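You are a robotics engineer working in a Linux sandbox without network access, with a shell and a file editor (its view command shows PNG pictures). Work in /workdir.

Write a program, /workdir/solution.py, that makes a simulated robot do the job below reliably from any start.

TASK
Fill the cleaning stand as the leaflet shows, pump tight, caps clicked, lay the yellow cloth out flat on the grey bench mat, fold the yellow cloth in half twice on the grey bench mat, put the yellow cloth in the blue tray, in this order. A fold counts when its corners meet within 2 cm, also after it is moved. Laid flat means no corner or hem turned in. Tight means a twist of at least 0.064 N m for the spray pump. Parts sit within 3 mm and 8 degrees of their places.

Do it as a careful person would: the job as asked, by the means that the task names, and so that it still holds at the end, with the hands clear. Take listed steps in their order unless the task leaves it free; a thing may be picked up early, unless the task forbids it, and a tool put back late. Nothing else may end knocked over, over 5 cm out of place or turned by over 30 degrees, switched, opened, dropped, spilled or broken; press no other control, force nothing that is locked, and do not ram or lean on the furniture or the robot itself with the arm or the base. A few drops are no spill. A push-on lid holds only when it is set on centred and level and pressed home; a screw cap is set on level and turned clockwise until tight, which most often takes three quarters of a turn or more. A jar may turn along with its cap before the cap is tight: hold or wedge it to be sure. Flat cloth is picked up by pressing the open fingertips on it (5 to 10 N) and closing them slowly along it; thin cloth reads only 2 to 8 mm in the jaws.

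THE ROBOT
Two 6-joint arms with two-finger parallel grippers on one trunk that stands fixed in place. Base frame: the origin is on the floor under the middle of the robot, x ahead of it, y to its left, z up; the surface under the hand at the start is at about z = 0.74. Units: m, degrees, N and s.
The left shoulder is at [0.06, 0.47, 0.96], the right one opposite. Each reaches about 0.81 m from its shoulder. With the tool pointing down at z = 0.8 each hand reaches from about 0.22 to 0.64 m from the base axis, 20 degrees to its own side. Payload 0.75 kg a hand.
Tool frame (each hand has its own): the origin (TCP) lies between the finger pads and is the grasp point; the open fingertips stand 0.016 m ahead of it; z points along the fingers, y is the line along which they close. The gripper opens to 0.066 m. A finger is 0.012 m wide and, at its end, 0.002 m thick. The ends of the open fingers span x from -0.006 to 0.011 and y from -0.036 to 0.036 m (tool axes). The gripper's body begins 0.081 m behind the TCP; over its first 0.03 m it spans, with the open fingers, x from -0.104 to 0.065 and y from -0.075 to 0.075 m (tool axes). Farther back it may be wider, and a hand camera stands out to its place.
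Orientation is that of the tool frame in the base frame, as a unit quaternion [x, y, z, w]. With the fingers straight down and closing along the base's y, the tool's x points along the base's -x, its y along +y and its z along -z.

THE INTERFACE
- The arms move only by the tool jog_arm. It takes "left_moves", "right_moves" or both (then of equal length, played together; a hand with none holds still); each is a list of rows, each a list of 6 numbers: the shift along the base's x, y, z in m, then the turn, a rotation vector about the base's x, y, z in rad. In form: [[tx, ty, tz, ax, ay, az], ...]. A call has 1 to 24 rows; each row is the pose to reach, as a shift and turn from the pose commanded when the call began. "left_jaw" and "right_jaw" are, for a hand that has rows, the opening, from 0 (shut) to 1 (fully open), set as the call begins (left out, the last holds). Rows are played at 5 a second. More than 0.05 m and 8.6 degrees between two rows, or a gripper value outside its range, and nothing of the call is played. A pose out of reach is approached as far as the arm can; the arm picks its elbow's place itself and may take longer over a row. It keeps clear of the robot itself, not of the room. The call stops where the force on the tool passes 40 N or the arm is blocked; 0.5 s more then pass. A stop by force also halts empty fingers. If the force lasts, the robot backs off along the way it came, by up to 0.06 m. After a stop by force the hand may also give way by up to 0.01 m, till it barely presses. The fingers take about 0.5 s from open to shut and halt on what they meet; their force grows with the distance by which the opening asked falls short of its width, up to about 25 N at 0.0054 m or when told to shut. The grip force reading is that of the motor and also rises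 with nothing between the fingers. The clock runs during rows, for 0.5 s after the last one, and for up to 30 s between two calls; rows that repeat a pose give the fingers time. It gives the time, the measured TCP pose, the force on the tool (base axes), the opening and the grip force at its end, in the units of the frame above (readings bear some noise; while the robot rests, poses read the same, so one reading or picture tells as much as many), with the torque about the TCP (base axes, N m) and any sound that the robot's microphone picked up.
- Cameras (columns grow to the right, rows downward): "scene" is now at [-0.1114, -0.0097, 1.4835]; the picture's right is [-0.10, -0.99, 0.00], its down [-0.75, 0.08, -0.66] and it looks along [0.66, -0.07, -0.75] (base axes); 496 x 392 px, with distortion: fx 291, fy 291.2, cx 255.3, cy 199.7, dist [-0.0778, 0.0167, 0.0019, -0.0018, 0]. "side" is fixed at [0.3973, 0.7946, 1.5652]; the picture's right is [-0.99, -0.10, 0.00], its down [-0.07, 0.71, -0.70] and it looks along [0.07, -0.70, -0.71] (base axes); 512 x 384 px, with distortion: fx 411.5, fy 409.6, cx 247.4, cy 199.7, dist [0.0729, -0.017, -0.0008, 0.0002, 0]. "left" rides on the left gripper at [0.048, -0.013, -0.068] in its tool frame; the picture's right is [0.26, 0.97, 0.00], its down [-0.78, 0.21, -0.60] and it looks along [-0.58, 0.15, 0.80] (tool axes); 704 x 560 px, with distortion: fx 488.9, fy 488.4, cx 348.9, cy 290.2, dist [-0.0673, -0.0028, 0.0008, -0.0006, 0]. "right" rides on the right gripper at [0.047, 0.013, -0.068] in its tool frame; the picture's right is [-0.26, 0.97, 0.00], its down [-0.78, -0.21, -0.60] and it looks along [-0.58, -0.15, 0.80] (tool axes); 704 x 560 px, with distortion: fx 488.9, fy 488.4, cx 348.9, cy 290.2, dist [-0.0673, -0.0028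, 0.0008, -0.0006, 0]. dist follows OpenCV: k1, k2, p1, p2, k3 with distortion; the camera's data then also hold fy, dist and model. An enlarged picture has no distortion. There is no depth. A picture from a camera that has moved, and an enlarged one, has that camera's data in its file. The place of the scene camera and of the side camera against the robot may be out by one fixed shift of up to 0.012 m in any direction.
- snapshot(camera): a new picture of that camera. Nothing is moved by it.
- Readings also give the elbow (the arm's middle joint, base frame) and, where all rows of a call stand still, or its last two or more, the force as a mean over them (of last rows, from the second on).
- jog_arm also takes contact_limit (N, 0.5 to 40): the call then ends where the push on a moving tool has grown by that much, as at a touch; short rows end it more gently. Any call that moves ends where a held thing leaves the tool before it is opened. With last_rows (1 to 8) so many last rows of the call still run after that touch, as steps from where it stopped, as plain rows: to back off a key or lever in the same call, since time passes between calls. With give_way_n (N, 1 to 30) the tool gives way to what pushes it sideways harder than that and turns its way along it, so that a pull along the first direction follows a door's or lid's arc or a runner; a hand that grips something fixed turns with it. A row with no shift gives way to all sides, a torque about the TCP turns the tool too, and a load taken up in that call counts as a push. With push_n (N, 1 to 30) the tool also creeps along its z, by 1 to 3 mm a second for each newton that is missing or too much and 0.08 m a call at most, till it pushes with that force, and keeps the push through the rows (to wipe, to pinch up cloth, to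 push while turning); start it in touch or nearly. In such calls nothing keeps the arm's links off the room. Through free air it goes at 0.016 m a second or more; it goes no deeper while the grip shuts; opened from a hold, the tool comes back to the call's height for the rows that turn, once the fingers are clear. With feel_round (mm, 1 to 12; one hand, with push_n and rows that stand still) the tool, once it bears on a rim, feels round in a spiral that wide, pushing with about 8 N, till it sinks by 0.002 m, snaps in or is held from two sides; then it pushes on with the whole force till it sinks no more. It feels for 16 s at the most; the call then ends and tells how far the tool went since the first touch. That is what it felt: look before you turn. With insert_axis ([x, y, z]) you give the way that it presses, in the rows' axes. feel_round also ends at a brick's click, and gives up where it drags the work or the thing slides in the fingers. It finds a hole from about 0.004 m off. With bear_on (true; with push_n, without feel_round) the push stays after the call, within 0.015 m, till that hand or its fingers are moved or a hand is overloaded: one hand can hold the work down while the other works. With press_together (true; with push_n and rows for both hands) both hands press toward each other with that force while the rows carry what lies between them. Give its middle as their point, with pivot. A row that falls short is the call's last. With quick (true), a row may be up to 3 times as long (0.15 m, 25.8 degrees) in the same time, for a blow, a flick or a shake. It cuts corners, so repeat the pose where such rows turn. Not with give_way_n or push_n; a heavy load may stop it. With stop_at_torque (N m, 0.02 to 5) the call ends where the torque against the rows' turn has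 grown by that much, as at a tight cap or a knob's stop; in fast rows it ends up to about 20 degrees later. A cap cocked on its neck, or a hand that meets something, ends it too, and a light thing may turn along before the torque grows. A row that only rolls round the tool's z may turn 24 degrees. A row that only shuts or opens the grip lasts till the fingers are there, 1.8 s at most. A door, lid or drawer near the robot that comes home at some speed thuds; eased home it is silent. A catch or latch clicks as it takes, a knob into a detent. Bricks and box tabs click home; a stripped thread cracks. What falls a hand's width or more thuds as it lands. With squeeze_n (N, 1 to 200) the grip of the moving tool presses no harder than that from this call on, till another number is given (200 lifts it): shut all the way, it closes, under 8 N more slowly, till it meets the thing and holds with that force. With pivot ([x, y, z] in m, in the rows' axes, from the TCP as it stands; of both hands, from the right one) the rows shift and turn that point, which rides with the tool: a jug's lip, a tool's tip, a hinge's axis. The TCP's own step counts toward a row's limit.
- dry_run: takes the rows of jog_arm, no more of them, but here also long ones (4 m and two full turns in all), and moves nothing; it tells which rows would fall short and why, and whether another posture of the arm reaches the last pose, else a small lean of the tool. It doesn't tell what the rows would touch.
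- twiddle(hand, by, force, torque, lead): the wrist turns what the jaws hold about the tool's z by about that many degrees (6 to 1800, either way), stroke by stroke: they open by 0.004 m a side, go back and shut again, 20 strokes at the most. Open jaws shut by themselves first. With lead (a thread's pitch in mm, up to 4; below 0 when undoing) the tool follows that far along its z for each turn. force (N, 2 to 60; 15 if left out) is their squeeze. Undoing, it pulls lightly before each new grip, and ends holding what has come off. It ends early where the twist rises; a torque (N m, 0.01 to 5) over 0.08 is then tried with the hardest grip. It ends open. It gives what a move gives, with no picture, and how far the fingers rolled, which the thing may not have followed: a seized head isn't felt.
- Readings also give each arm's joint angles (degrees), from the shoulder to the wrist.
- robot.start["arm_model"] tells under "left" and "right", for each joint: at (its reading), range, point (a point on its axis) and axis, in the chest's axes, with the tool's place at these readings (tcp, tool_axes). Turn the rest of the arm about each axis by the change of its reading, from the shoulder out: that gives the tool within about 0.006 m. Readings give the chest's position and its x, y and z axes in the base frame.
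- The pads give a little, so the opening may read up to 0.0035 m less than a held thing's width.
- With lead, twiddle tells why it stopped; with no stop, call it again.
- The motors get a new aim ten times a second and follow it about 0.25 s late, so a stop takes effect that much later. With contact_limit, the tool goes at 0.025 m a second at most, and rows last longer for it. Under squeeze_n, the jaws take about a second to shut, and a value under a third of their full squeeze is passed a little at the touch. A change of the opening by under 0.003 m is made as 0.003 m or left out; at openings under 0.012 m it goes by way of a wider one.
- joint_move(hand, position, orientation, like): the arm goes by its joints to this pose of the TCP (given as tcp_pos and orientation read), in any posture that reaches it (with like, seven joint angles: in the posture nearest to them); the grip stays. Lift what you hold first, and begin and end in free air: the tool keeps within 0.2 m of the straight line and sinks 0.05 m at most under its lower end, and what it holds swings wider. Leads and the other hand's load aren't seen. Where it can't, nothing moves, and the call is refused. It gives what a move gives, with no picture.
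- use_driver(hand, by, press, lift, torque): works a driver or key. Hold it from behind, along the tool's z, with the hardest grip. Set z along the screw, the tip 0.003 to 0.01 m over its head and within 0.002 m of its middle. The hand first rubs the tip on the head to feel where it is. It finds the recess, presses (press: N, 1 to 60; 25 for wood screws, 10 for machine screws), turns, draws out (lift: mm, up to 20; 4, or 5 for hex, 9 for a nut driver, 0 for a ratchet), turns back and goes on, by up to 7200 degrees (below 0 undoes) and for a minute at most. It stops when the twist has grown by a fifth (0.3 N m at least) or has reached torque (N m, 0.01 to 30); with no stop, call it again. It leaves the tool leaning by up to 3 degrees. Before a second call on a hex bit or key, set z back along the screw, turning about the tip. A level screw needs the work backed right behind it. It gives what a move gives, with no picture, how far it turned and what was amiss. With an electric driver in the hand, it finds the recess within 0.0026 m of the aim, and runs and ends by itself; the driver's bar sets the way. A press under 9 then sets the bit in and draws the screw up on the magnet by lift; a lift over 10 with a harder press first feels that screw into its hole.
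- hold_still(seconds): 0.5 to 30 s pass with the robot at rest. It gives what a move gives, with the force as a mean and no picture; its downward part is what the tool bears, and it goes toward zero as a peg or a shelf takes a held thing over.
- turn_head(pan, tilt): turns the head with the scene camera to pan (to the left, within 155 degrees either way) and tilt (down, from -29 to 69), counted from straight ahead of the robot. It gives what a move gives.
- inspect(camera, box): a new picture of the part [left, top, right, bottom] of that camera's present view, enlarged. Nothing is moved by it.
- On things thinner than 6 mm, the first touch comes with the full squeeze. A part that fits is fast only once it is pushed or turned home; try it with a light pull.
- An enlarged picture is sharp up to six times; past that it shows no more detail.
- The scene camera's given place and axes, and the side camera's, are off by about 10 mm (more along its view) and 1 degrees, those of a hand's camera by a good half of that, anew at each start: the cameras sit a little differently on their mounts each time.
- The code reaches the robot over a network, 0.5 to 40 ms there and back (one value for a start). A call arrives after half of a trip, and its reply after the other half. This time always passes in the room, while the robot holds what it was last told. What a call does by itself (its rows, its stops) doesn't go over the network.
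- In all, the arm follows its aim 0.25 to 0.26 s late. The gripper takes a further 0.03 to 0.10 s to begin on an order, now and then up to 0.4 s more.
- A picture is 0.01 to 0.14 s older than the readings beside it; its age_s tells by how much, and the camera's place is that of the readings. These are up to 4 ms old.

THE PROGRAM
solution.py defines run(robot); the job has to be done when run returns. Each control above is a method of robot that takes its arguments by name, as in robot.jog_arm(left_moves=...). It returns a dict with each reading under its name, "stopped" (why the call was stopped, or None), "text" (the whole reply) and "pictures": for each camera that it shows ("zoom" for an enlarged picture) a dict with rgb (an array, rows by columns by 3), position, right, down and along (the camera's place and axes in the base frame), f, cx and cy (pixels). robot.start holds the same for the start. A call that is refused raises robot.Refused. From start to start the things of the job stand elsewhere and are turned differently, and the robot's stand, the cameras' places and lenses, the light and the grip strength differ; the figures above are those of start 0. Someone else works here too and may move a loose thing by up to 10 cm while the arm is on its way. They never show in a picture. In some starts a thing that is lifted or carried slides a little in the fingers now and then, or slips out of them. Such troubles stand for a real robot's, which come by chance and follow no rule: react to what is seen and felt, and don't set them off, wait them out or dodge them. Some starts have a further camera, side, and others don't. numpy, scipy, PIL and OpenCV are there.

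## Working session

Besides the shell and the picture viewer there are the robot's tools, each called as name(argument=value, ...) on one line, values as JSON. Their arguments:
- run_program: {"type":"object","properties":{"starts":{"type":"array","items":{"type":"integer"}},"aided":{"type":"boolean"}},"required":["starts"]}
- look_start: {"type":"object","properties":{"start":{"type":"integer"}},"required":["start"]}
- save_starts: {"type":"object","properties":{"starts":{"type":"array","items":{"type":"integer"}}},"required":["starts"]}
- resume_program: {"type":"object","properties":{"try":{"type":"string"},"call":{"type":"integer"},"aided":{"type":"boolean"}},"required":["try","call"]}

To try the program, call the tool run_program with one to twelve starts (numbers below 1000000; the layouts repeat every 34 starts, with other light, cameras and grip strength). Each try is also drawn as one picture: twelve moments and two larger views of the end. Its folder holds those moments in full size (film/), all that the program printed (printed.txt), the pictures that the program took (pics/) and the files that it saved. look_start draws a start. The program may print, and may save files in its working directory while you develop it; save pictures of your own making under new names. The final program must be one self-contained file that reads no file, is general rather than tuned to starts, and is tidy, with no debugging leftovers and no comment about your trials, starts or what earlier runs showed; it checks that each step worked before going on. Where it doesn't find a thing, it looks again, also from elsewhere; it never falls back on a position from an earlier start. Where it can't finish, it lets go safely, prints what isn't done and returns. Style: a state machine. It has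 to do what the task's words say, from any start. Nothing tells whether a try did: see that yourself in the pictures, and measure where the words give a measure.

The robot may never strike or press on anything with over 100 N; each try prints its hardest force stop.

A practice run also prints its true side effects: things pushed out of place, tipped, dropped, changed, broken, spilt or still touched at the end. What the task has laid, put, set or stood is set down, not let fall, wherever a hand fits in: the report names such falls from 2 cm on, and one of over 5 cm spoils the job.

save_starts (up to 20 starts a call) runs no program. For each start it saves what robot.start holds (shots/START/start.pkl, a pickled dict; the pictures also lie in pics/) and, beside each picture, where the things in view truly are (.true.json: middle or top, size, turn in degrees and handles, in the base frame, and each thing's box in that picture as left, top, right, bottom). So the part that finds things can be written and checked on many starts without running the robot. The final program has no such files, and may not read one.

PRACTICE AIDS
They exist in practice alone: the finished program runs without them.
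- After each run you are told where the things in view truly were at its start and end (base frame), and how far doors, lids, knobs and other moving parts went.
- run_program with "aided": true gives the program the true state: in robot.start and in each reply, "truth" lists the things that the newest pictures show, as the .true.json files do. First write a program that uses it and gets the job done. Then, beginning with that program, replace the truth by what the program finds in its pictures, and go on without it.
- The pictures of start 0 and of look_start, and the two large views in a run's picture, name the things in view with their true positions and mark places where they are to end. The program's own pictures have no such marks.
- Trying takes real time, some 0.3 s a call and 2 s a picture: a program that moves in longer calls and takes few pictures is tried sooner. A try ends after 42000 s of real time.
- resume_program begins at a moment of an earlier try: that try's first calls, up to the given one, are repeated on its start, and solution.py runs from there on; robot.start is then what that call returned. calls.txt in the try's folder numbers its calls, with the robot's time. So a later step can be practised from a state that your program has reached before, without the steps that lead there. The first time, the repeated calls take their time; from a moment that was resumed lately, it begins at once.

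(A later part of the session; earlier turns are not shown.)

```bash
cd /workdir/dev; grep -n "def __init__.*count" -A12 ../out/final.py | head -30; cat > /tmp/ed5.py <<'E'
from ed import *
sub('p65','''        cell, views = self.cell, []
        for spots in zip(*VIEWPOINTS.values()):
            cell.move_both({hand: looking_at(hand, [np.clip(target[0], 0.47, 0.62) + x, y, z], yaw * DEG, target + [0.02, 0, 0.02])
''','''        cell, views, ahead = self.cell, [], np.clip(target[0], 0.47, 0.62)
        for spots in zip(*VIEWPOINTS.values()):
            cell.move_both({hand: looking_at(hand, [ahead + x, y, z], yaw * DEG, target + [0.02, 0, 0.02])
''')
sub('p70','''            own = self.bench.arm_room(hand, pose, width, ignore)
            return min(own, self.bench.room(pose.world(cargo), ignore).min(), pose.world(cargo)[:, 2].min() - TABLE) if load else own

        at_ends = [min(room(pose), 0.016) - 0.003 for pose in (start, goal)]
''','''            own, carried = self.bench.arm_room(hand, pose, width, ignore), pose.world(cargo)
            return min(own, self.bench.room(carried, ignore).min(), carried[:, 2].min() - TABLE) if load else own

        def needed_room(pose):
            return min(0.016, *(least + 0.4 * length(pose.p - end.p) for end, least in zip((start, goal), at_ends)))

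        at_ends = [min(room(pose), 0.016) - 0.003 for pose in (start, goal)]
''')
sub('p70','''                probes = way(hand, *tops, 0.015)
                if all(within_reach(hand, pose, 10 * DEG) for pose in probes) and all(
                        room(pose) > min(0.016, *(least + 0.4 * length(pose.p - end.p) for end, least in zip((start, goal), at_ends)))
                        for pose in probes):
''','''                crossing = way(hand, *tops, 0.015)
                if (all(within_reach(hand, pose, 10 * DEG) for pose in crossing)
                        and all(room(pose) > needed_room(pose) for pose in crossing)):
''')
sub('p80','''        self.shown = view.shows(pixels, 3) & ((view.pick(clear, pixels) * view.pixel_size(self.points) > 0.003) | ~view.hidden.any())
''','''        off_robot = view.pick(clear, pixels) * view.pixel_size(self.points) > 0.003
        self.shown = view.shows(pixels, 3) & (off_robot | ~view.hidden.any())
''')
sub('p80','''    level, upright = (ndimage.uniform_filter1d(np.roll(light, -2, axis) - np.roll(light, 2, axis), 3, 1 - axis) for axis in (1, 0))
''','''    level, upright = (ndimage.uniform_filter1d(np.roll(light, -2, axis) - np.roll(light, 2, axis), 3, 1 - axis)
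                      for axis in (1, 0))
''')
sub('p85','''        landed, lifted = (self.posed(pinches, {hand: pinch.spot + shift + ahead * x + UP * z for hand, pinch in pinches.items()},
                                     lean=lean) for x, z, lean in ((0.135, 0.02, FLAP_LEAN), (0, 0.17, -FLAP_LEAN)))
        return pinches, [lifted], quad[[3, 2]] + shift - ahead * 0.118
''','''
        def held(offset, lean):
            return self.posed(pinches, {hand: pinch.spot + shift + offset for hand, pinch in pinches.items()}, lean=lean)

        held(ahead * 0.135 + UP * 0.02, FLAP_LEAN)  # the landing has to be within reach too
        return pinches, [held(UP * 0.17, -FLAP_LEAN)], quad[[3, 2]] + shift - ahead * 0.118
''')
sub('p85','''        seen, hems = square_corners(outlines, corners, inwards, reach, 0.01 + 0.03 * layers)
        note("  ends", hems, (seen - corners)[:, :2] * 1e3)
''','''        seen, _ = square_corners(outlines, corners, inwards, reach, 0.01 + 0.03 * layers)
        note("  ends", _, (seen - corners)[:, :2] * 1e3)
''')
sub('p90','''        if gap > WIDEST_GAP - 0.0025''','''        note(f"After fold {folds} the corners lie within {gap / MM:.0f} mm of each other.")
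        if gap > WIDEST_GAP - 0.0025''')
E
PYTHONPATH=.:$PYTHONPATH python3 /tmp/ed5.py; python3 lint.py; cat mock3.py | head -50; cat e9.py
```

```text
unused var __init__ count
3250 lines; longest 130 over 130: 0 over 120: 53
"""mock run with the probes of e9"""
import os,sys
os.makedirs('/tmp/x_start3',exist_ok=True)
from mock import *
os.chdir('/tmp/x_start3')
G=sol.__dict__; G.update(pickle=pickle,sys=sys); exec(open('/workdir/dev/'+sys.argv[1]).read(),G)
M=Mock(); G['TAP']=M; J=G["JOB"]=G.get("Trial",Job)(M); b,tr=layout(3); real=G['probe']
for n in MOUNTS: b.things[n].pose=seat_of(n,b.things[MOUNTS[n][0]])
J.bench.things,J.bench.mat=b.things,b.mat; J.folder=G.get('XFolder',Folder)(J.bench); F=J.folder; pl=F.work_place()+UP*0.004; X,Y=AHEAD,LEFT
sol.note=lambda *a:0; sol.hem_gap=lambda *a:0.01; sol.TWO_LAYERS=0
def rect(x0,x1,y0,y1): M.poly=np.array([pl+X*x0+Y*y1,pl+X*x0+Y*y0,pl+X*x1+Y*y0,pl+X*x1+Y*y1])
def probe(tag,*a):
    if tag=='taken' and J.folds_made==1: M.poly=F.strip_places()[0]+UP*0.006
    if tag=='folded' and J.folds_made==2 and getattr(F,'final',1): q=M.poly; M.poly=np.array([(q[0]+q[3])/2,(q[1]+q[2])/2,q[2],q[3]])-X*0.06
    if tag=='laid': rect(0,.297,-.148,.148)
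    if tag=='stack down': M.poly=M.poly-M.poly.mean(0)+tr+UP*0.02
    M.truth['yellow cloth']=dict(own_corners=M.poly,lies_open=1,top_z=.75); real(tag,*a)
sol.probe=probe; rect(0.05,0.2,-.14,.14)
st=J.judge_cloth; k=0
while st and k<22: print(st.__name__,'%.0f'%M.t,M.n,end='; '); st=st(); k+=1
exec(open('/workdir/dev/e_common.py').read())
exec(open('/workdir/dev/e_probe.py').read())
def exp(robot):
    global JOB
    JOB=Job(robot)
    may=JOB.may_try; JOB.may_try=lambda a,n=None: may(a,n) and (TAP.t<650 or a in('fold','stow') and TAP.t<800)
    JOB.run()
```

```bash
cd /workdir/dev; grep -n "count" ../out/final.py | grep -v "def \|\"\"\"" | head; python3 - <<'E'
import ast
src=open('/workdir/out/final.py').read()
for c in ast.walk(ast.parse(src)):
    if isinstance(c,ast.FunctionDef) and c.name=='__init__' and 'count' in ast.unparse(c): print(ast.unparse(c)[:900]); print()
E
timeout 500 python3 mock3.py e9.py 2>&1 | tail -5 | cut -c1-900
```

```text
423:        self.landmarks = points[np.bincount(point_of, good) >= 3]
426:        return np.bincount(shot_of[good], minlength=len(shots))
442:        count, size = point_of.max() + 1, by_unknown.shape[2]
443:        point_point, point_unknown, point_miss = np.zeros((count, 3, 3)), np.zeros((count, 3, size)), np.zeros((count, 3))
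541:        count, labels, stats, _ = cv2.connectedComponentsWithStats(dark.astype(np.uint8))
616:    count = max(1, int(np.ceil(rows)))
617:    shares = np.arange(1, count + 1) / count
618:    return np.r_[shares[:-1], 1 - 0.2 / count, 1] if rows > 0.5 and step > 0.015 else shares
714:            for parts in itertools.count(1):
806:    count = max(1, int(round(length(end - start) / spacing)))
def __init__(self, views):
    view = views[0]
    bright = cv2.GaussianBlur(np.max([v.rgb.mean(2) for v in views], 0).astype(np.float32), (0, 0), 0.8)
    dark = bright < 0.55 * np.median(bright[:view.size[1] // 5])
    count, labels, stats, _ = cv2.connectedComponentsWithStats(dark.astype(np.uint8))
    largest = 1 + np.argsort(-stats[1:, cv2.CC_STAT_AREA])[:2]
    self.hidden = np.isin(labels, largest)
    self.rays = []
    for label in sorted(largest, key=lambda k: stats[k, cv2.CC_STAT_LEFT]):
        outline = max(cv2.findContours((labels == label).astype(np.uint8), cv2.RETR_EXTERNAL, cv2.CHAIN_APPROX_NONE)[0], key=len)[:, 0]
        if (rays := self.edges_of(view, bright, outline)) is not None:
            self.rays.append(rays)

judge_cloth 0 1; spread 0 3; judge_cloth 42 37; fold 45 40; judge_cloth 80 72; check_corners 85 75; fold 92 80; judge_cloth 120 112; check_corners 124 115; stow 130 118; judge_cloth 171 156; check_corners 174 159; finish 177 161; 
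```

```bash
cd /workdir/dev; cat > /tmp/ed6.py <<'E'
from ed import *
sub('p31','count, labels, stats, _ = cv2','_, labels, stats, _ = cv2')
E
PYTHONPATH=.:$PYTHONPATH python3 /tmp/ed6.py; python3 lint.py; sed -i 's/dict(unfold=760,fold=1050,stow=1100).get(a,950)/dict(unfold=1150,fold=1550,stow=1600).get(a,1450)/' e20.py; python3 mk.py e20.py; cp -r ../parts ../parts_043
```

```text
3250 lines; longest 130 over 130: 0 over 120: 53
```

run_program(starts=[229,207,260,267,271,262,270,278,266], aided=true)

```text
start 229: the program ran to its end; ended at 1166 s after 786 calls; force stops 0; side effects: none; picture: runs/043_start229/film.png
truly, at the start (base frame, m): spray bottle middle [0.342, -0.159, 0.781], turned -93.0 degrees; swab tube middle [0.397, 0.064, 0.778], turned -70.0 degrees; dust blower middle [0.541, 0.23, 0.799], turned 0.0 degrees; dust brush middle [0.319, 0.132, 0.799], turned -105.0 degrees; spray pump middle [0.452, -0.044, 0.753], turned 70.0 degrees; blue cap middle [0.345, 0.218, 0.751], turned -48.0 degrees; green cap middle [0.399, 0.187, 0.748], turned 96.0 degrees; yellow cloth middle [0.413, -0.23, 0.761], its own corners [[0.39, -0.146, 0.743], [0.443, -0.23, 0.743], [0.531, -0.309, 0.747], [0.296, -0.205, 0.746]], 25% lying open; grey bench mat top [0.595, -0.22, 0.74], turned -90.0 degrees; care tray top [0.445, -0.532, 0.744], turned -90.0 degrees; drilled block middle [0.311, 0.103, 0.772], turned -105.0 degrees; blue tray middle [0.445, -0.532, 0.751], turned -90.0 degrees; phone frame middle [0.345, 0.395, 0.756], turned -90.0 degrees; glass back middle [0.45, 0.395, 0.753], turned -90.0 degrees; large parts board middle [0.463, 0.395, 0.746], turned -90.0 degrees
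truly, at the end (base frame, m): spray bottle middle [0.549, 0.107, 0.786], turned -82.0 degrees; swab tube middle [0.549, 0.023, 0.783], turned -66.0 degrees; dust blower middle [0.55, -0.024, 0.804], turned -43.0 degrees; dust brush middle [0.549, 0.059, 0.8], turned -127.0 degrees; spray pump middle [0.549, 0.107, 0.803], turned -145.0 degrees; blue cap middle [0.549, 0.107, 0.841], turned -33.0 degrees; green cap middle [0.549, 0.023, 0.819], turned -107.0 degrees; yellow cloth middle [0.439, -0.529, 0.756], its own corners [[0.514, -0.598, 0.764], [0.512, -0.601, 0.757], [0.504, -0.596, 0.747], [0.493, -0.603, 0.772]], 28% lying open; grey bench mat top [0.595, -0.22, 0.74], turned -90.0 degrees; care tray top [0.445, -0.532, 0.744], turned -90.0 degrees; press bar middle [0.313, 0.645, 0.756], turned -90.0 degrees; thumb nut middle [0.385, 0.557, 0.751], turned -90.0 degrees; press parts board middle [0.353, 0.645, 0.746], turned -90.0 degrees; phone frame middle [0.345, 0.395, 0.756], turned -90.0 degrees; blue tray middle [0.445, -0.532, 0.751], turned -90.0 degrees; press pad middle [0.385, 0.707, 0.754], turned -90.0 degrees

start 207: the program ran to its end; ended at 838 s after 606 calls; force stops 0; side effects: none; picture: runs/043_start207/film.png
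truly, at the start (base frame, m): spray bottle middle [0.382, -0.014, 0.781], turned -131.0 degrees; swab tube middle [0.39, 0.378, 0.778], turned -170.0 degrees; dust blower middle [0.52, 0.348, 0.799], turned -173.0 degrees; dust brush middle [0.319, 0.265, 0.799], turned -104.0 degrees; spray pump middle [0.479, 0.242, 0.753], turned -81.0 degrees; blue cap middle [0.397, 0.231, 0.751], turned 74.0 degrees; green cap middle [0.325, 0.05, 0.748], turned -130.0 degrees; yellow cloth middle [0.517, -0.12, 0.759], its own corners [[0.489, -0.031, 0.743], [0.553, -0.105, 0.743], [0.608, -0.157, 0.767], [0.397, -0.114, 0.743]], 32% lying open; grey bench mat top [0.595, -0.07, 0.74], turned -90.0 degrees; care tray top [0.445, -0.382, 0.744], turned -90.0 degrees; drilled block middle [0.312, 0.236, 0.772], turned -104.0 degrees; blue tray middle [0.445, -0.382, 0.751], turned -90.0 degrees
truly, at the end (base frame, m): spray bottle middle [0.549, 0.257, 0.786], turned -30.0 degrees; swab tube middle [0.549, 0.173, 0.783], turned 106.0 degrees; dust blower middle [0.549, 0.126, 0.804], turned -53.0 degrees; dust brush middle [0.549, 0.209, 0.8], turned -115.0 degrees; spray pump middle [0.549, 0.257, 0.803], turned -151.0 degrees; blue cap middle [0.549, 0.257, 0.841], turned 123.0 degrees; green cap middle [0.549, 0.173, 0.819], turned -144.0 degrees; yellow cloth middle [0.433, -0.376, 0.756], its own corners [[0.5, -0.447, 0.768], [0.5, -0.437, 0.747], [0.514, -0.435, 0.751], [0.513, -0.443, 0.761]], 27% lying open; grey bench mat top [0.595, -0.07, 0.74], turned -90.0 degrees; care tray top [0.445, -0.382, 0.744], turned -90.0 degrees; phone frame middle [0.345, 0.545, 0.756], turned -90.0 degrees; thumb nut middle [0.385, 0.707, 0.751], turned -90.0 degrees; glass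 back middle [0.45, 0.545, 0.753], turned -90.0 degrees; large parts board middle [0.464, 0.545, 0.746], turned -90.0 degrees; press bar middle [0.313, 0.795, 0.756], turned -90.0 degrees; blue tray middle [0.445, -0.382, 0.751], turned -90.0 degrees

start 260: the program ran to its end; ended at 1357 s after 933 calls; force stops 0; side effects: none; picture: runs/043_start260/film.png
truly, at the start (base frame, m): spray bottle middle [0.304, -0.086, 0.781], turned -49.0 degrees; swab tube middle [0.452, 0.152, 0.778], turned 22.0 degrees; dust blower middle [0.505, 0.26, 0.799], turned -105.0 degrees; dust brush middle [0.316, 0.128, 0.799], turned -70.0 degrees; spray pump middle [0.422, 0.252, 0.753], turned 156.0 degrees; blue cap middle [0.419, 0.029, 0.751], turned -70.0 degrees; green cap middle [0.448, 0.096, 0.748], turned -102.0 degrees; yellow cloth middle [0.44, -0.216, 0.762], its own corners [[0.405, -0.138, 0.743], [0.47, -0.212, 0.743], [0.561, -0.274, 0.743], [0.322, -0.213, 0.746]], 24% lying open; grey bench mat top [0.595, -0.17, 0.74], turned -90.0 degrees; care tray top [0.445, -0.482, 0.744], turned -90.0 degrees; drilled block middle [0.327, 0.1, 0.772], turned -70.0 degrees; blue tray middle [0.445, -0.482, 0.751], turned -90.0 degrees; leaflet middle [0.747, -0.007, 0.873], turned -111.0 degrees; phone frame middle [0.345, 0.445, 0.756], turned -90.0 degrees
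truly, at the end (base frame, m): spray bottle middle [0.549, 0.156, 0.786], turned -34.0 degrees; swab tube middle [0.549, 0.073, 0.783], turned -144.0 degrees; dust blower middle [0.548, 0.026, 0.804], turned -146.0 degrees; dust brush middle [0.549, 0.109, 0.8], turned -99.0 degrees; spray pump middle [0.549, 0.156, 0.803], turned 91.0 degrees; blue cap middle [0.549, 0.156, 0.841], turned -66.0 degrees; green cap middle [0.549, 0.073, 0.819], turned -134.0 degrees; yellow cloth middle [0.438, -0.481, 0.756], its own corners [[0.505, -0.554, 0.751], [0.512, -0.553, 0.759], [0.499, -0.557, 0.768], [0.492, -0.555, 0.747]], 27% lying open; grey bench mat top [0.595, -0.17, 0.74], turned -90.0 degrees; care tray top [0.445, -0.482, 0.744], turned -90.0 degrees; press bar middle [0.313, 0.695, 0.756], turned -90.0 degrees; thumb nut middle [0.385, 0.607, 0.751], turned -90.0 degrees; phone frame middle [0.345, 0.445, 0.756], turned -90.0 degrees; press parts board middle [0.353, 0.695, 0.746], turned -90.0 degrees; blue tray middle [0.445, -0.482, 0.751], turned -90.0 degrees; press pad middle [0.385, 0.757, 0.754], turned -90.0 degrees

start 267: the program ran to its end; ended at 977 s after 707 calls; force stops 0; side effects: none; picture: runs/043_start267/film.png
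truly, at the start (base frame, m): spray bottle middle [0.298, 0.258, 0.781], turned -45.0 degrees; swab tube middle [0.597, -0.057, 0.778], turned 147.0 degrees; dust blower middle [0.584, 0.257, 0.799], turned -140.0 degrees; dust brush middle [0.41, 0.26, 0.799], turned -114.0 degrees; spray pump middle [0.428, 0.017, 0.753], turned -140.0 degrees; blue cap middle [0.455, 0.112, 0.751], turned 14.0 degrees; green cap middle [0.348, -0.051, 0.748], turned 71.0 degrees; yellow cloth middle [0.499, -0.243, 0.759], its own corners [[0.453, -0.156, 0.743], [0.536, -0.24, 0.743], [0.624, -0.333, 0.743], [0.382, -0.285, 0.743]], 36% lying open; grey bench mat top [0.595, -0.17, 0.74], turned -90.0 degrees; care tray top [0.445, -0.482, 0.744], turned -90.0 degrees; drilled block middle [0.398, 0.232, 0.772], turned -114.0 degrees; blue tray middle [0.445, -0.482, 0.751], turned -90.0 degrees
truly, at the end (base frame, m): spray bottle middle [0.549, 0.157, 0.786], turned -66.0 degrees; swab tube middle [0.549, 0.073, 0.783], turned -46.0 degrees; dust blower middle [0.548, 0.027, 0.804], turned -173.0 degrees; dust brush middle [0.549, 0.11, 0.8], turned -138.0 degrees; spray pump middle [0.549, 0.157, 0.803], turned -167.0 degrees; blue cap middle [0.549, 0.157, 0.841], turned 58.0 degrees; green cap middle [0.549, 0.073, 0.819], turned 51.0 degrees; yellow cloth middle [0.437, -0.485, 0.756], its own corners [[0.509, -0.553, 0.75], [0.499, -0.548, 0.747], [0.505, -0.554, 0.769], [0.518, -0.555, 0.757]], 28% lying open; grey bench mat top [0.595, -0.17, 0.74], turned -90.0 degrees; care tray top [0.445, -0.482, 0.744], turned -90.0 degrees; press bar middle [0.313, 0.695, 0.756], turned -90.0 degrees; phone frame middle [0.345, 0.445, 0.756], turned -90.0 degrees; thumb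 nut middle [0.385, 0.607, 0.751], turned -90.0 degrees; press parts board middle [0.353, 0.695, 0.746], turned -90.0 degrees; blue tray middle [0.445, -0.482, 0.751], turned -90.0 degrees; glass back middle [0.45, 0.445, 0.753], turned -90.0 degrees

start 271: the program ran to its end; ended at 837 s after 591 calls; force stops 0; side effects: none; picture: runs/043_start271/film.png
truly, at the start (base frame, m): spray bottle middle [0.42, 0.364, 0.781], turned -156.0 degrees; swab tube middle [0.359, 0.122, 0.778], turned -120.0 degrees; dust blower middle [0.363, 0.23, 0.799], turned -75.0 degrees; dust brush middle [0.307, 0.37, 0.799], turned -71.0 degrees; spray pump middle [0.494, 0.232, 0.753], turned -96.0 degrees; blue cap middle [0.445, 0.255, 0.751], turned -162.0 degrees; green cap middle [0.409, 0.146, 0.748], turned -175.0 degrees; yellow cloth middle [0.49, -0.014, 0.759], its own corners [[0.498, 0.08, 0.743], [0.531, -0.021, 0.743], [0.552, -0.158, 0.743], [0.366, 0.02, 0.743]], 37% lying open; grey bench mat top [0.595, 0.03, 0.74], turned -90.0 degrees; care tray top [0.445, -0.282, 0.744], turned -90.0 degrees; drilled block middle [0.317, 0.341, 0.772], turned -71.0 degrees; blue tray middle [0.445, -0.282, 0.751], turned -90.0 degrees
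truly, at the end (base frame, m): spray bottle middle [0.549, 0.357, 0.786], turned 135.0 degrees; swab tube middle [0.549, 0.273, 0.783], turned -157.0 degrees; dust blower middle [0.549, 0.228, 0.804], turned 33.0 degrees; dust brush middle [0.549, 0.309, 0.8], turned -119.0 degrees; spray pump middle [0.549, 0.357, 0.803], turned -41.0 degrees; blue cap middle [0.549, 0.357, 0.841], turned -150.0 degrees; green cap middle [0.549, 0.273, 0.819], turned 137.0 degrees; yellow cloth middle [0.443, -0.287, 0.756], its own corners [[0.508, -0.359, 0.772], [0.502, -0.355, 0.747], [0.517, -0.354, 0.753], [0.519, -0.358, 0.762]], 27% lying open; grey bench mat top [0.595, 0.03, 0.74], turned -90.0 degrees; care tray top [0.445, -0.282, 0.744], turned -90.0 degrees; phone frame middle [0.345, 0.645, 0.756], turned -90.0 degrees; drilled block middle [0.317, 0.341, 0.772], turned -71.0 degrees; glass back middle [0.45, 0.645, 0.753], turned -90.0 degrees; large parts board middle [0.464, 0.645, 0.746], turned -90.0 degrees; thumb nut middle [0.385, 0.807, 0.751], turned -90.0 degrees; blue tray middle [0.445, -0.282, 0.751], turned -90.0 degrees

start 262: the program ran to its end; ended at 1288 s after 945 calls; force stops 0; side effects: none; picture: runs/043_start262/film.png
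truly, at the start (base frame, m): spray bottle middle [0.452, 0.227, 0.781], turned 59.0 degrees; swab tube middle [0.414, 0.169, 0.778], turned -68.0 degrees; dust blower middle [0.515, 0.308, 0.799], turned 71.0 degrees; dust brush middle [0.344, 0.241, 0.799], turned -86.0 degrees; spray pump middle [0.558, 0.097, 0.758], turned 172.0 degrees; blue cap middle [0.395, 0.1, 0.751], turned 46.0 degrees; green cap middle [0.462, 0.043, 0.748], turned 92.0 degrees; yellow cloth middle [0.579, -0.04, 0.761], its own corners [[0.558, 0.053, 0.743], [0.604, -0.04, 0.743], [0.685, -0.136, 0.743], [0.521, 0.004, 0.75]], 24% lying open; grey bench mat top [0.645, -0.02, 0.74], turned -90.0 degrees; care tray top [0.495, -0.332, 0.744], turned -90.0 degrees; drilled block middle [0.346, 0.211, 0.772], turned -86.0 degrees; blue tray middle [0.495, -0.332, 0.751], turned -90.0 degrees
truly, at the end (base frame, m): spray bottle middle [0.599, 0.307, 0.786], turned 41.0 degrees; swab tube middle [0.599, 0.223, 0.783], turned 15.0 degrees; dust blower middle [0.599, 0.177, 0.804], turned 132.0 degrees; dust brush middle [0.599, 0.259, 0.8], turned -146.0 degrees; spray pump middle [0.599, 0.307, 0.803], turned 31.0 degrees; blue cap middle [0.599, 0.307, 0.841], turned 86.0 degrees; green cap middle [0.599, 0.223, 0.819], turned 42.0 degrees; yellow cloth middle [0.488, -0.331, 0.756], its own corners [[0.553, -0.405, 0.771], [0.548, -0.399, 0.747], [0.559, -0.4, 0.753], [0.566, -0.401, 0.76]], 27% lying open; grey bench mat top [0.645, -0.02, 0.74], turned -90.0 degrees; care tray top [0.495, -0.332, 0.744], turned -90.0 degrees; phone frame middle [0.395, 0.595, 0.756], turned -90.0 degrees; glass back middle [0.5, 0.595, 0.753], turned -90.0 degrees; thumb nut middle [0.435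, 0.757, 0.751], turned -90.0 degrees; large parts board middle [0.514, 0.595, 0.746], turned -90.0 degrees; press bar middle [0.363, 0.845, 0.756], turned -90.0 degrees; blue tray middle [0.495, -0.332, 0.751], turned -90.0 degrees

start 270: the program ran to its end; ended at 538 s after 424 calls; force stops 0; side effects: none; picture: runs/043_start270/film.png
truly, at the start (base frame, m): spray bottle middle [0.544, 0.212, 0.781], turned -32.0 degrees; swab tube middle [0.467, 0.273, 0.778], turned -148.0 degrees; dust blower middle [0.35, 0.045, 0.799], turned -61.0 degrees; dust brush middle [0.351, 0.33, 0.799], turned -92.0 degrees; spray pump middle [0.474, 0.092, 0.753], turned 134.0 degrees; blue cap middle [0.34, 0.149, 0.751], turned -144.0 degrees; green cap middle [0.445, 0.36, 0.748], turned 90.0 degrees; yellow cloth middle [0.561, -0.073, 0.758], its own corners [[0.537, 0.018, 0.743], [0.592, -0.062, 0.743], [0.671, -0.175, 0.76], [0.438, -0.069, 0.743]], 35% lying open; grey bench mat top [0.645, -0.07, 0.74], turned -90.0 degrees; care tray top [0.495, -0.382, 0.744], turned -90.0 degrees; drilled block middle [0.35, 0.3, 0.772], turned -92.0 degrees; blue tray middle [0.495, -0.382, 0.751], turned -90.0 degrees
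truly, at the end (base frame, m): spray bottle middle [0.599, 0.257, 0.786], turned -91.0 degrees; swab tube middle [0.599, 0.173, 0.783], turned -88.0 degrees; dust blower middle [0.599, 0.128, 0.804], turned 107.0 degrees; dust brush middle [0.599, 0.209, 0.8], turned -126.0 degrees; spray pump middle [0.599, 0.257, 0.803], turned 34.0 degrees; blue cap middle [0.599, 0.257, 0.841], turned -139.0 degrees; green cap middle [0.599, 0.173, 0.819], turned 27.0 degrees; yellow cloth middle [0.49, -0.38, 0.756], its own corners [[0.564, -0.453, 0.762], [0.563, -0.449, 0.752], [0.554, -0.453, 0.747], [0.547, -0.453, 0.773]], 27% lying open; grey bench mat top [0.645, -0.07, 0.74], turned -90.0 degrees; care tray top [0.495, -0.382, 0.744], turned -90.0 degrees; phone frame middle [0.395, 0.545, 0.756], turned -90.0 degrees; thumb nut middle [0.435, 0.707, 0.751], turned -90.0 degrees; press bar middle [0.363, 0.795, 0.756], turned -90.0 degrees; glass back middle [0.5, 0.545, 0.753], turned -90.0 degrees; drilled block middle [0.351, 0.3, 0.772], turned -93.0 degrees; large parts board middle [0.513, 0.545, 0.746], turned -90.0 degrees

start 278: the program ran to its end; ended at 838 s after 612 calls; force stops 0; side effects: none; picture: runs/043_start278/film.png
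truly, at the start (base frame, m): spray bottle middle [0.443, 0.341, 0.781], turned 149.0 degrees; swab tube middle [0.447, 0.189, 0.778], turned 154.0 degrees; dust blower middle [0.469, 0.087, 0.799], turned -133.0 degrees; dust brush middle [0.315, 0.297, 0.799], turned -82.0 degrees; spray pump middle [0.38, 0.125, 0.753], turned -65.0 degrees; blue cap middle [0.504, 0.405, 0.751], turned 127.0 degrees; green cap middle [0.386, 0.209, 0.748], turned 13.0 degrees; yellow cloth middle [0.389, -0.065, 0.763], its own corners [[0.36, 0.016, 0.743], [0.415, -0.065, 0.743], [0.509, -0.142, 0.749], [0.271, -0.049, 0.757]], 23% lying open; grey bench mat top [0.545, -0.02, 0.74], turned -90.0 degrees; care tray top [0.395, -0.332, 0.744], turned -90.0 degrees; drilled block middle [0.319, 0.267, 0.772], turned -82.0 degrees; blue tray middle [0.395, -0.332, 0.751], turned -90.0 degrees; leaflet middle [0.698, 0.031, 0.873], turned -81.0 degrees
truly, at the end (base frame, m): spray bottle middle [0.499, 0.307, 0.786], turned 139.0 degrees; swab tube middle [0.499, 0.223, 0.783], turned 94.0 degrees; dust blower middle [0.498, 0.177, 0.804], turned -171.0 degrees; dust brush middle [0.499, 0.259, 0.8], turned -120.0 degrees; spray pump middle [0.499, 0.307, 0.803], turned 55.0 degrees; blue cap middle [0.499, 0.307, 0.841], turned 149.0 degrees; green cap middle [0.499, 0.223, 0.819], turned -24.0 degrees; yellow cloth middle [0.391, -0.337, 0.756], its own corners [[0.458, -0.404, 0.772], [0.452, -0.408, 0.747], [0.466, -0.405, 0.755], [0.47, -0.403, 0.763]], 27% lying open; grey bench mat top [0.545, -0.02, 0.74], turned -90.0 degrees; care tray top [0.395, -0.332, 0.744], turned -90.0 degrees; phone frame middle [0.295, 0.595, 0.756], turned -90.0 degrees; glass back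 middle [0.4, 0.595, 0.753], turned -90.0 degrees; large parts board middle [0.413, 0.595, 0.746], turned -90.0 degrees; thumb nut middle [0.335, 0.757, 0.751], turned -90.0 degrees; blue tray middle [0.395, -0.332, 0.751], turned -90.0 degrees; press bar middle [0.263, 0.845, 0.756], turned -90.0 degrees

start 266: the program ran to its end; ended at 1110 s after 806 calls; force stops 0; side effects: none; picture: runs/043_start266/film.png
truly, at the start (base frame, m): spray bottle middle [0.394, 0.102, 0.781], turned 34.0 degrees; swab tube middle [0.277, 0.028, 0.778], turned 76.0 degrees; dust blower middle [0.448, 0.259, 0.799], turned -24.0 degrees; dust brush middle [0.37, 0.294, 0.799], turned -90.0 degrees; spray pump middle [0.358, -0.053, 0.753], turned 177.0 degrees; blue cap middle [0.521, 0.022, 0.751], turned 102.0 degrees; green cap middle [0.318, 0.379, 0.748], turned -13.0 degrees; yellow cloth middle [0.53, -0.112, 0.76], its own corners [[0.494, -0.021, 0.743], [0.559, -0.106, 0.743], [0.658, -0.178, 0.744], [0.463, -0.088, 0.751]], 26% lying open; grey bench mat top [0.595, -0.07, 0.74], turned -90.0 degrees; care tray top [0.445, -0.382, 0.744], turned -90.0 degrees; drilled block middle [0.371, 0.264, 0.772], turned -90.0 degrees; blue tray middle [0.445, -0.382, 0.751], turned -90.0 degrees
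truly, at the end (base frame, m): spray bottle middle [0.549, 0.257, 0.786], turned 24.0 degrees; swab tube middle [0.549, 0.173, 0.783], turned 53.0 degrees; dust blower middle [0.549, 0.128, 0.804], turned 95.0 degrees; dust brush middle [0.549, 0.209, 0.8], turned -137.0 degrees; spray pump middle [0.549, 0.257, 0.803], turned 86.0 degrees; blue cap middle [0.549, 0.257, 0.841], turned 153.0 degrees; green cap middle [0.549, 0.173, 0.819], turned -80.0 degrees; yellow cloth middle [0.442, -0.387, 0.756], its own corners [[0.513, -0.452, 0.77], [0.507, -0.452, 0.747], [0.521, -0.452, 0.751], [0.523, -0.45, 0.761]], 26% lying open; grey bench mat top [0.595, -0.07, 0.74], turned -90.0 degrees; care tray top [0.445, -0.382, 0.744], turned -90.0 degrees; phone frame middle [0.345, 0.545, 0.756], turned -90.0 degrees; thumb nut middle [0.385, 0.707, 0.751], turned -90.0 degrees; glass back middle [0.45, 0.545, 0.753], turned -90.0 degrees; large parts board middle [0.464, 0.545, 0.746], turned -90.0 degrees; press bar middle [0.313, 0.795, 0.756], turned -90.0 degrees; blue tray middle [0.445, -0.382, 0.751], turned -90.0 degrees
```

```bash
cd /workdir/dev; python3 t_cl.py 043 2>&1 | cut -c1-420
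```

```text
== 043_start207 !Trouble in mount: the move was stopped: stopped in row 6 (left hand):  !Trouble in fetch: the spray bottle is not where it was. review_stand@294(374s) <0.32> spread@301 !Trouble in spread: the move was stopped: stopped in row 3 (right hand) <0.27> spread@338 <0.41> spread@368 <0.47> spread@404 <0.99> spread@432 <1.0> spread@462 <1.0> fold@492(683s) <0.53> gaps [ 0. 11. 17.04] fold@528(738s) <0.27> ga
== 043_start229 review_stand@286(375s) <0.25> spread@292 <0.5> spread@328 <0.57> spread@357 <0.39> spread@376 <0.51> spread@408 <0.85> spread@438 <0.96> spread@467 <0.98> spread@495 <1.0> fold@527(779s) <0.52> gaps [ 0. 10. 23.5] unfold@563(830s) <0.4> spread@583 <0.54> spread@617 !Trouble in spread: the cloth has slipped out of the fingers. <0.55> spread@644 <1.0> fold@676(1012s) <0.52> gaps [0. 5. 9.] fold@712(1068
== 043_start260 !Trouble in fetch: the spray pump is not where it was. !Trouble in tighten: the stroke was cut short. review_stand@285(366s) <0.24> spread@291 <0.32> spread@325 <0.37> spread@357 <0.81> spread@390 <1.0> fold@422(572s) <0.52> gaps [ 0. 6.5 13. ] fold@458(626s) <0.27> gaps [ 0. 26.] unfold@492(673s) <0.42> spread@515 <0.67> spread@545 <1.0> fold@576(807s) <0.52> gaps [ 0. 11. 29.2] unfold@612(863s) <0.3
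== 043_start262 review_stand@249(292s) <0.24> spread@255 <0.5> spread@273 <0.83> spread@303 <1.0> fold@335(418s) <0.53> gaps [ 0. 7.5 10. ] fold@371(473s) <0.27> gaps [ 0. 16.] stow@408(513s) <0.26> gaps [ 0. 17.56] unfold@446(559s) <0.47> spread@466 <0.99> fold@497(644s) <0.51> gaps [ 0. 9. 14.] fold@533(703s) <0.27> gaps [ 0. 21.5] unfold@570(749s) !Trouble in unfold: the move was stopped: stopped in row 4 (right h
== 043_start266 !Trouble in mount: the swab tube is not in its place. !Trouble in mount: the green cap does not sit right. review_stand@321(388s) <0.26> spread@328 <0.39> spread@361 <0.45> spread@395 <0.61> spread@425 <0.96> fold@456(596s) <0.5> gaps [ 0. 7.5 17.1] fold@492(647s) <0.27> gaps [ 0. 20.04] unfold@529(688s) <0.35> spread@551 <0.37> spread@585 <0.36> spread@618 <0.41> spread@637 <0.9> spread@666 <0.98> fo
== 043_start267 !Trouble in tighten: the stroke was cut short. !Trouble in fetch: no grip on the blue cap is within reach. !Trouble in fetch: no grip on the blue cap is within reach. !Trouble in fetch: no grip on the blue cap is within reach. !Trouble in mount: the swab tube is not in its place. !Trouble in mount: the move was stopped: a pose was out of reach. review_stand@357(452s) <0.36> spread@363 <0.49> spread@38
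== 043_start270 review_stand@270(330s) <0.35> spread@276 <1.0> fold@309(386s) <0.52> gaps [ 0. 9. 11.] fold@345(442s) <0.27> gaps [ 0. 15.] stow@382(483s) <0.27> gaps [ 0. 17.] !The job is done.
== 043_start271 review_stand@249(325s) <0.37> spread@255 <0.96> spread@285 <1.0> fold@318(438s) <0.52> gaps [ 0. 8. 13.] fold@354(495s) <0.28> gaps [ 0. 18.] unfold@394(543s) <0.37> spread@416 <0.9> spread@448 <1.0> fold@478(686s) <0.53> gaps [ 0. 5.5 12.5] fold@514(740s) <0.27> gaps [ 0. 13.] stow@551(783s) <0.27> gaps [ 0. 16.56] !The job is done.
== 043_start278 !Trouble in tighten: the stroke was cut short. review_stand@271(318s) <0.23> spread@277 <0.85> spread@307 !Trouble in spread: the move was stopped: stopped in row 3 (left hand): <0.85> spread@333 <0.84> spread@359 <0.84> spread@388 <0.85> spread@415 <0.86> spread@445 <0.96> spread@471 <1.0> fold@504(686s) <0.52> gaps [ 0. 7.5 13. ] fold@540(745s) <0.26> gaps [ 0. 15.] stow@573(785s) <0.27> gaps [ 0. 1
```

```bash
cd /workdir/dev; python3 t_ev.py 043 2>&1 | cut -c1-250
```

```text
207 524 HH F1 top-ly [16.  1. 10. -6.] d [16. 11.] sighterr [ 3. -1.  4. -0.] lymv [-0. -8.  1.  8.] [-0. -1.  0.  4.] [0. 0. 1. 2.] c-tip [ 2.  4. -6. -8.] flap [36. 35.] z [10.  9.]
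229 559 HH F1 top-ly [22.  0.  9. -4.] d [22. 10.] sighterr [ 1.  6.  2. -0.] lymv [ -2. -12.   1.   2.] [0. 0. 1. 5.] [-0. -1. -1.  1.] c-tip [ 8. -4. -2. -6.] flap [36. 34.] z [11.  6.]
229 708 HS F1 top-ly [  7. -10.   2.   2.] d [12.  3.] sighterr [ 1.  4. -2. -2.] lymv [-1. -4.  1.  3.] [1. 4. 0. 1.] [0. 0. 0. 0.] c-tip [-4. -8. -6. -4.] flap [35. 37.] z [13. 16.]
260 454 HH F1 top-ly [11. -5.  6. -1.] d [12.  6.] sighterr [ 2.  3.  3. -4.] lymv [-0. -5.  0.  5.] [ 1. -2.  0.  4.] [-1.  0.  0.  0.] c-tip [-2. -7. -9. -2.] flap [34. 36.] z [13.  9.]
260 608 HH F1 top-ly [18.  7. 11. -2.] d [19. 11.] sighterr [ 4. -1.  6. -4.] lymv [ 0. -5. -0.  5.] [-0. -2.  0.  4.] [0. 0. 0. 2.] c-tip [ 0.  9. -6. -1.] flap [36. 37.] z [8. 9.]
260 852 SH F1 top-ly [12. -2.  8. -0.] d [12.  8.] sighterr [ 2.  0.  3. -2.] lymv [-0. -5.  1.  2.] [-0. -1.  0.  2.] [0. 0. 0. 0.] c-tip [-0.  1. -7. -5.] flap [35. 36.] z [13.  8.]
262 367 SH F1 top-ly [12. -4.  7. -2.] d [13.  7.] sighterr [-1.  0.  2. -2.] lymv [-0. -5.  0.  6.] [-0. -2.  1.  2.] [0. 0. 0. 1.] c-tip [ 3. -6. -6. -7.] flap [36. 36.] z [18.  9.]
262 529 HH F1 top-ly [13. -2.  8. -3.] d [13.  9.] sighterr [-1. -0.  1. -0.] lymv [ 1. -4.  0.  5.] [-0. -1. -1.  5.] [-0. -1.  0.  0.] c-tip [ 4. -1. -6. -7.] flap [34. 35.] z [16. 13.]
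262 671 HH F1 top-ly [13. -3.  7. -0.] d [13.  7.] sighterr [ 0. -1.  6.  1.] lymv [-0. -6.  1.  5.] [0. 0. 0. 2.] [0. 0. 0. 0.] c-tip [  2.   0. -10.  -9.] flap [35. 36.] z [9. 8.]
262 864 HH F1 top-ly [10.  1.  8.  1.] d [10.  8.] sighterr [-2.  2.  6. -0.] lymv [-0. -6.  0.  5.] [ 1. -1.  0.  2.] [ 0.  0.  1. -0.] c-tip [ 2.  0. -8. -5.] flap [35. 36.] z [12. 10.]
266 488 HH F1 top-ly [13.  5.  7. -2.] d [14.  7.] sighterr [ 6. -1. -0. -8.] lymv [ 0. -5. -1. 10.] [-0. -2. -0.  5.] [0. 0. 0. 0.] c-tip [-4.  7. -4.  3.] flap [35. 37.] z [ 9. 11.]
266 729 HH F1 top-ly [14.  1. 12. -4.] d [14. 12.] sighterr [ 3.  0.  4. -4.] lymv [ 1. -5.  0.  5.] [0. 0. 1. 3.] [ 0.  0. -1.  1.] c-tip [-0.  3. -4. -5.] flap [35. 36.] z [10.  7.]
267 477 HS F1 top-ly [16.  9. 11. -3.] d [19. 11.] sighterr [ 3.  2.  0. -5.] lymv [-1. -6.  1.  3.] [-0. -1.  0.  1.] [ 0.  0. -1.  1.] c-tip [ 2.  8. -2. -4.] flap [35. 36.] z [16. 16.]
267 626 HH F1 top-ly [11.  4.  3.  8.] d [12.  9.] sighterr [ 1.  1.  0. -6.] lymv [0. 0. 0. 0.] [ 0.  0. -1.  2.] [-0. -1.  0.  0.] c-tip [-4.  5. -9.  5.] flap [36. 37.] z [15.  6.]
270 341 SH F1 top-ly [14. -2.  8. -5.] d [14.  9.] sighterr [2. 1. 4. 1.] lymv [ 1. -6.  0.  7.] [-0. -3.  1.  5.] [0. 0. 0. 0.] c-tip [  3.  -6.  -7. -11.] flap [36. 36.] z [17. 10.]
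271 350 HH F1 top-ly [12. -1.  7. -2.] d [12.  7.] sighterr [-0.  2.  5.  1.] lymv [0. 0. 0. 0.] [0. 0. 0. 3.] [0. 0. 0. 2.] c-tip [  3.  -2. -10.  -8.] flap [36. 36.] z [10.  9.]
271 510 HH F1 top-ly [11.  0.  5. -2.] d [11.  5.] sighterr [-2.  3.  4. -3.] lymv [-0. -7.  0.  7.] [0. 0. 0. 1.] [0. 0. 0. 0.] c-tip [  1.  -0. -10.  -4.] flap [35. 36.] z [ 9. 10.]
278 536 HS F1 top-ly [11.  2.  5. -1.] d [11.  5.] sighterr [ 2.  3.  1. -3.] lymv [ 1. -4.  0.  5.] [-0. -1. -1.  8.] [0. 0. 0. 0.] c-tip [-2. -1. -8.  2.] flap [36. 35.] z [ 9. 13.]
207 563 F2 I-O0 [16.  1.] T-B0 [10. -6.] w [11.  5.] bias [-5. -1.] sighterr [ 2. -1.] Bmv [ 2. -1.] [0. 0.] [-1.  0.] after-B: T [ 7. -4.] I [9. 1.] O [-7.  5.] I,O-tip-flap [-8. -1.] [-24.   3.] max 16
229 743 F2 I-O0 [  6. -10.] T-B0 [2. 2.] w [10.  6.] bias [-7. -0.] sighterr [ 4. -0.] Bmv [-5.  2.] [0. 1.] [0. 0.] after-B: T [-0.  2.] I [-1. -6.] O [-14.  -3.] I,O-tip-flap [-8. -9.] [-22.  -5.] max 15
260 490 F2 I-O0 [11. -6.] T-B0 [ 6. -1.] w [8. 7.] bias [ 3. -1.] sighterr [ 3. -4.] Bmv [-9.  2.] [0. 0.] [0. 0.] after-B: T [ 6. -3.] I [12. -6.] O [-9. -8.] I,O-tip-flap [-3. -4.] [-23.  -6.] max 20
260 891 F2 I-O0 [12. -2.] T-B0 [ 8. -1.] w [11.  8.] bias [ 2. -3.] sighterr [ 2. -0.] Bmv [-7. -0.] [0. 0.] [0. 1.] after-B: T [ 9. -1.] I [19. -5.] O [ 5. -1.] I,O-tip-flap [-5. -7.] [-19.  -2.] max 19
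262 406 F2 I-O0 [12. -5.] T-B0 [ 7. -3.] w [10.  9.] bias [ 2. -0.] sighterr [-0.  0.] Bmv [-3.  1.] [0. 0.] [0. 0.] after-B: T [ 6. -1.] I [9. 0.] O [-7. -1.] I,O-tip-flap [-10.  -3.] [-26.  -5.] max 16
262 568 F2 I-O0 [13. -2.] T-B0 [ 8. -4.] w [6. 7.] bias [1. 0.] sighterr [-2.  2.] Bmv [ 4. -1.] [0. 0.] [0. 0.] after-B: T [ 8. -4.] I [22. -5.] O [7. 2.] I,O-tip-flap [  0. -10.] [-14.  -2.] max 22
262 710 F2 I-O0 [13. -3.] T-B0 [ 7. -1.] w [10.  9.] bias [ 2. -1.] sighterr [1. 1.] Bmv [-3.  0.] [0. 0.] [0. 0.] after-B: T [ 8. -1.] I [13. -2.] O [0. 2.] I,O-tip-flap [-9. -6.] [-21.  -1.] max 13
262 903 F2 I-O0 [10.  0.] T-B0 [8. 0.] w [10.  7.] bias [-0.  1.] sighterr [ 4. -1.] Bmv [-3.  0.] [0. 0.] [0. 0.] after-B: T [ 7. -1.] I [15.  1.] O [2. 3.] I,O-tip-flap [-9. -2.] [-22.   0.] max 15
266 527 F2 I-O0 [13.  5.] T-B0 [ 7. -2.] w [6. 6.] bias [-5. -2.] sighterr [-1. -6.] Bmv [ 3. -0.] [0. 0.] [0. 0.] after-B: T [ 6. -1.] I [18. -8.] O [  2. -13.] I,O-tip-flap [-1. -5.] [-17. -10.] max 20
266 764 F2 I-O0 [14.  1.] T-B0 [12. -4.] w [8. 7.] bias [-7. -3.] sighterr [ 2. -6.] Bmv [-1.  0.] [0. 0.] [0. 0.] after-B: T [11. -3.] I [12. -6.] O [ 0. -7.] I,O-tip-flap [-6. -4.] [-18.  -5.] max 14
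267 665 F2 I-O0 [11.  4.] T-B0 [4. 8.] w [7. 6.] bias [ 1. -3.] sighterr [ 1. -3.] Bmv [-0. -2.] [0. 0.] [0. 0.] after-B: T [ 4. 10.] I [14.  9.] O [0. 5.] I,O-tip-flap [-4.  2.] [-18.  -2.] max 16
270 380 F2 I-O0 [14. -3.] T-B0 [ 7. -6.] w [ 6. 10.] bias [-2. -2.] sighterr [ 2. -1.] Bmv [-5.  1.] [0. 0.] [0. 0.] after-B: T [ 6. -6.] I [10. -1.] O [-4. -3.] I,O-tip-flap [-12.  -1.] [-26.  -3.] max 14
271 392 F2 I-O0 [12. -2.] T-B0 [ 7. -2.] w [8. 4.] bias [-3.  1.] sighterr [ 2. -1.] Bmv [-1.  0.] [0. 0.] [0. 0.] after-B: T [ 6. -2.] I [15.  0.] O [-2.  2.] I,O-tip-flap [-6. -2.] [-23.   0.] max 17
271 549 F2 I-O0 [11. -0.] T-B0 [ 5. -2.] w [9. 6.] bias [-3.  2.] sighterr [ 1. -1.] Bmv [-0. -1.] [0. 0.] [0. 0.] after-B: T [ 7. -3.] I [11.  1.] O [0. 2.] I,O-tip-flap [-8.  0.] [-19.   1.] max 11
278 571 F2 I-O0 [11.  1.] T-B0 [ 5. -1.] w [10.  6.] bias [-1. -1.] sighterr [ 4. -2.] Bmv [ 1. -0.] [0. 0.] [0. 0.] after-B: T [ 6. -2.] I [12. -3.] O [-1. -4.] I,O-tip-flap [-4. -2.] [-17.  -3.] max 13
```

```bash
cd /workdir/dev; cat > /tmp/v6.py <<'E'
from t_vf import *
np.set_printoptions(precision=0,suppress=True,linewidth=240)
last=[]; sol.note=lambda *a:last.append(np.array(a[1:]))
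ims=[];lab=[]
for s in samples(sys.argv[1:]):
    if s.get('layers')!=4: continue
    C=s['C']; way=s['way']; side=np.cross(UP,way); v,c=s['view'],s['corner']; del last[:]
    g=hem_gap(v,c,way,4)*1e3; tray=C[0,2]>0.7455
    print(s['name'].ljust(8),'tray' if tray else '    ','z',(C[:,2]-TABLE)*1e3,'along',(C-C[0])@way*1e3,'lat',(C-C[0])@side*1e3,'true %.1f read %.1f'%(spread(C),g),last and last[0])
    U,V=np.meshgrid(np.arange(-55,25,0.25),np.arange(50,-10,-0.25)); im=sample(bgr(v),v.project(at_height(c,TABLE)+U[...,None]*way*MM+V[...,None]*UP*MM))
    if tray: ims.append(im); lab.append('%s s%.0f g%.0f'%(s['name'],spread(C),g))
cv2.imwrite('/tmp/m.png',mont(ims,4,360,lab))
E
PYTHONPATH=.:$PYTHONPATH python3 /tmp/v6.py 043
```

```text
Traceback (most recent call last):
  File "/tmp/v6.py", line 8, in <module>
    g=hem_gap(v,c,way,4)*1e3; tray=C[0,2]>0.7455
      ~~~~~~~^^^^^^^^^^^
  File "/workdir/out/sol_src.py", line 2324, in hem_gap
    cloth, light = largest_patch(view.pick(yellow_pixels(view), pixels)), sample(tones(view)[..., 2], pixels)
                   ~~~~~~~~~~~~~^^^^^^^^^^^^^^^^^^^^^^^^^^^^^^^^^^^^^^^^
  File "/workdir/out/sol_src.py", line 2209, in largest_patch
    raise Trouble("the cloth is not in sight")
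sol.Trouble: the cloth is not in sight
```

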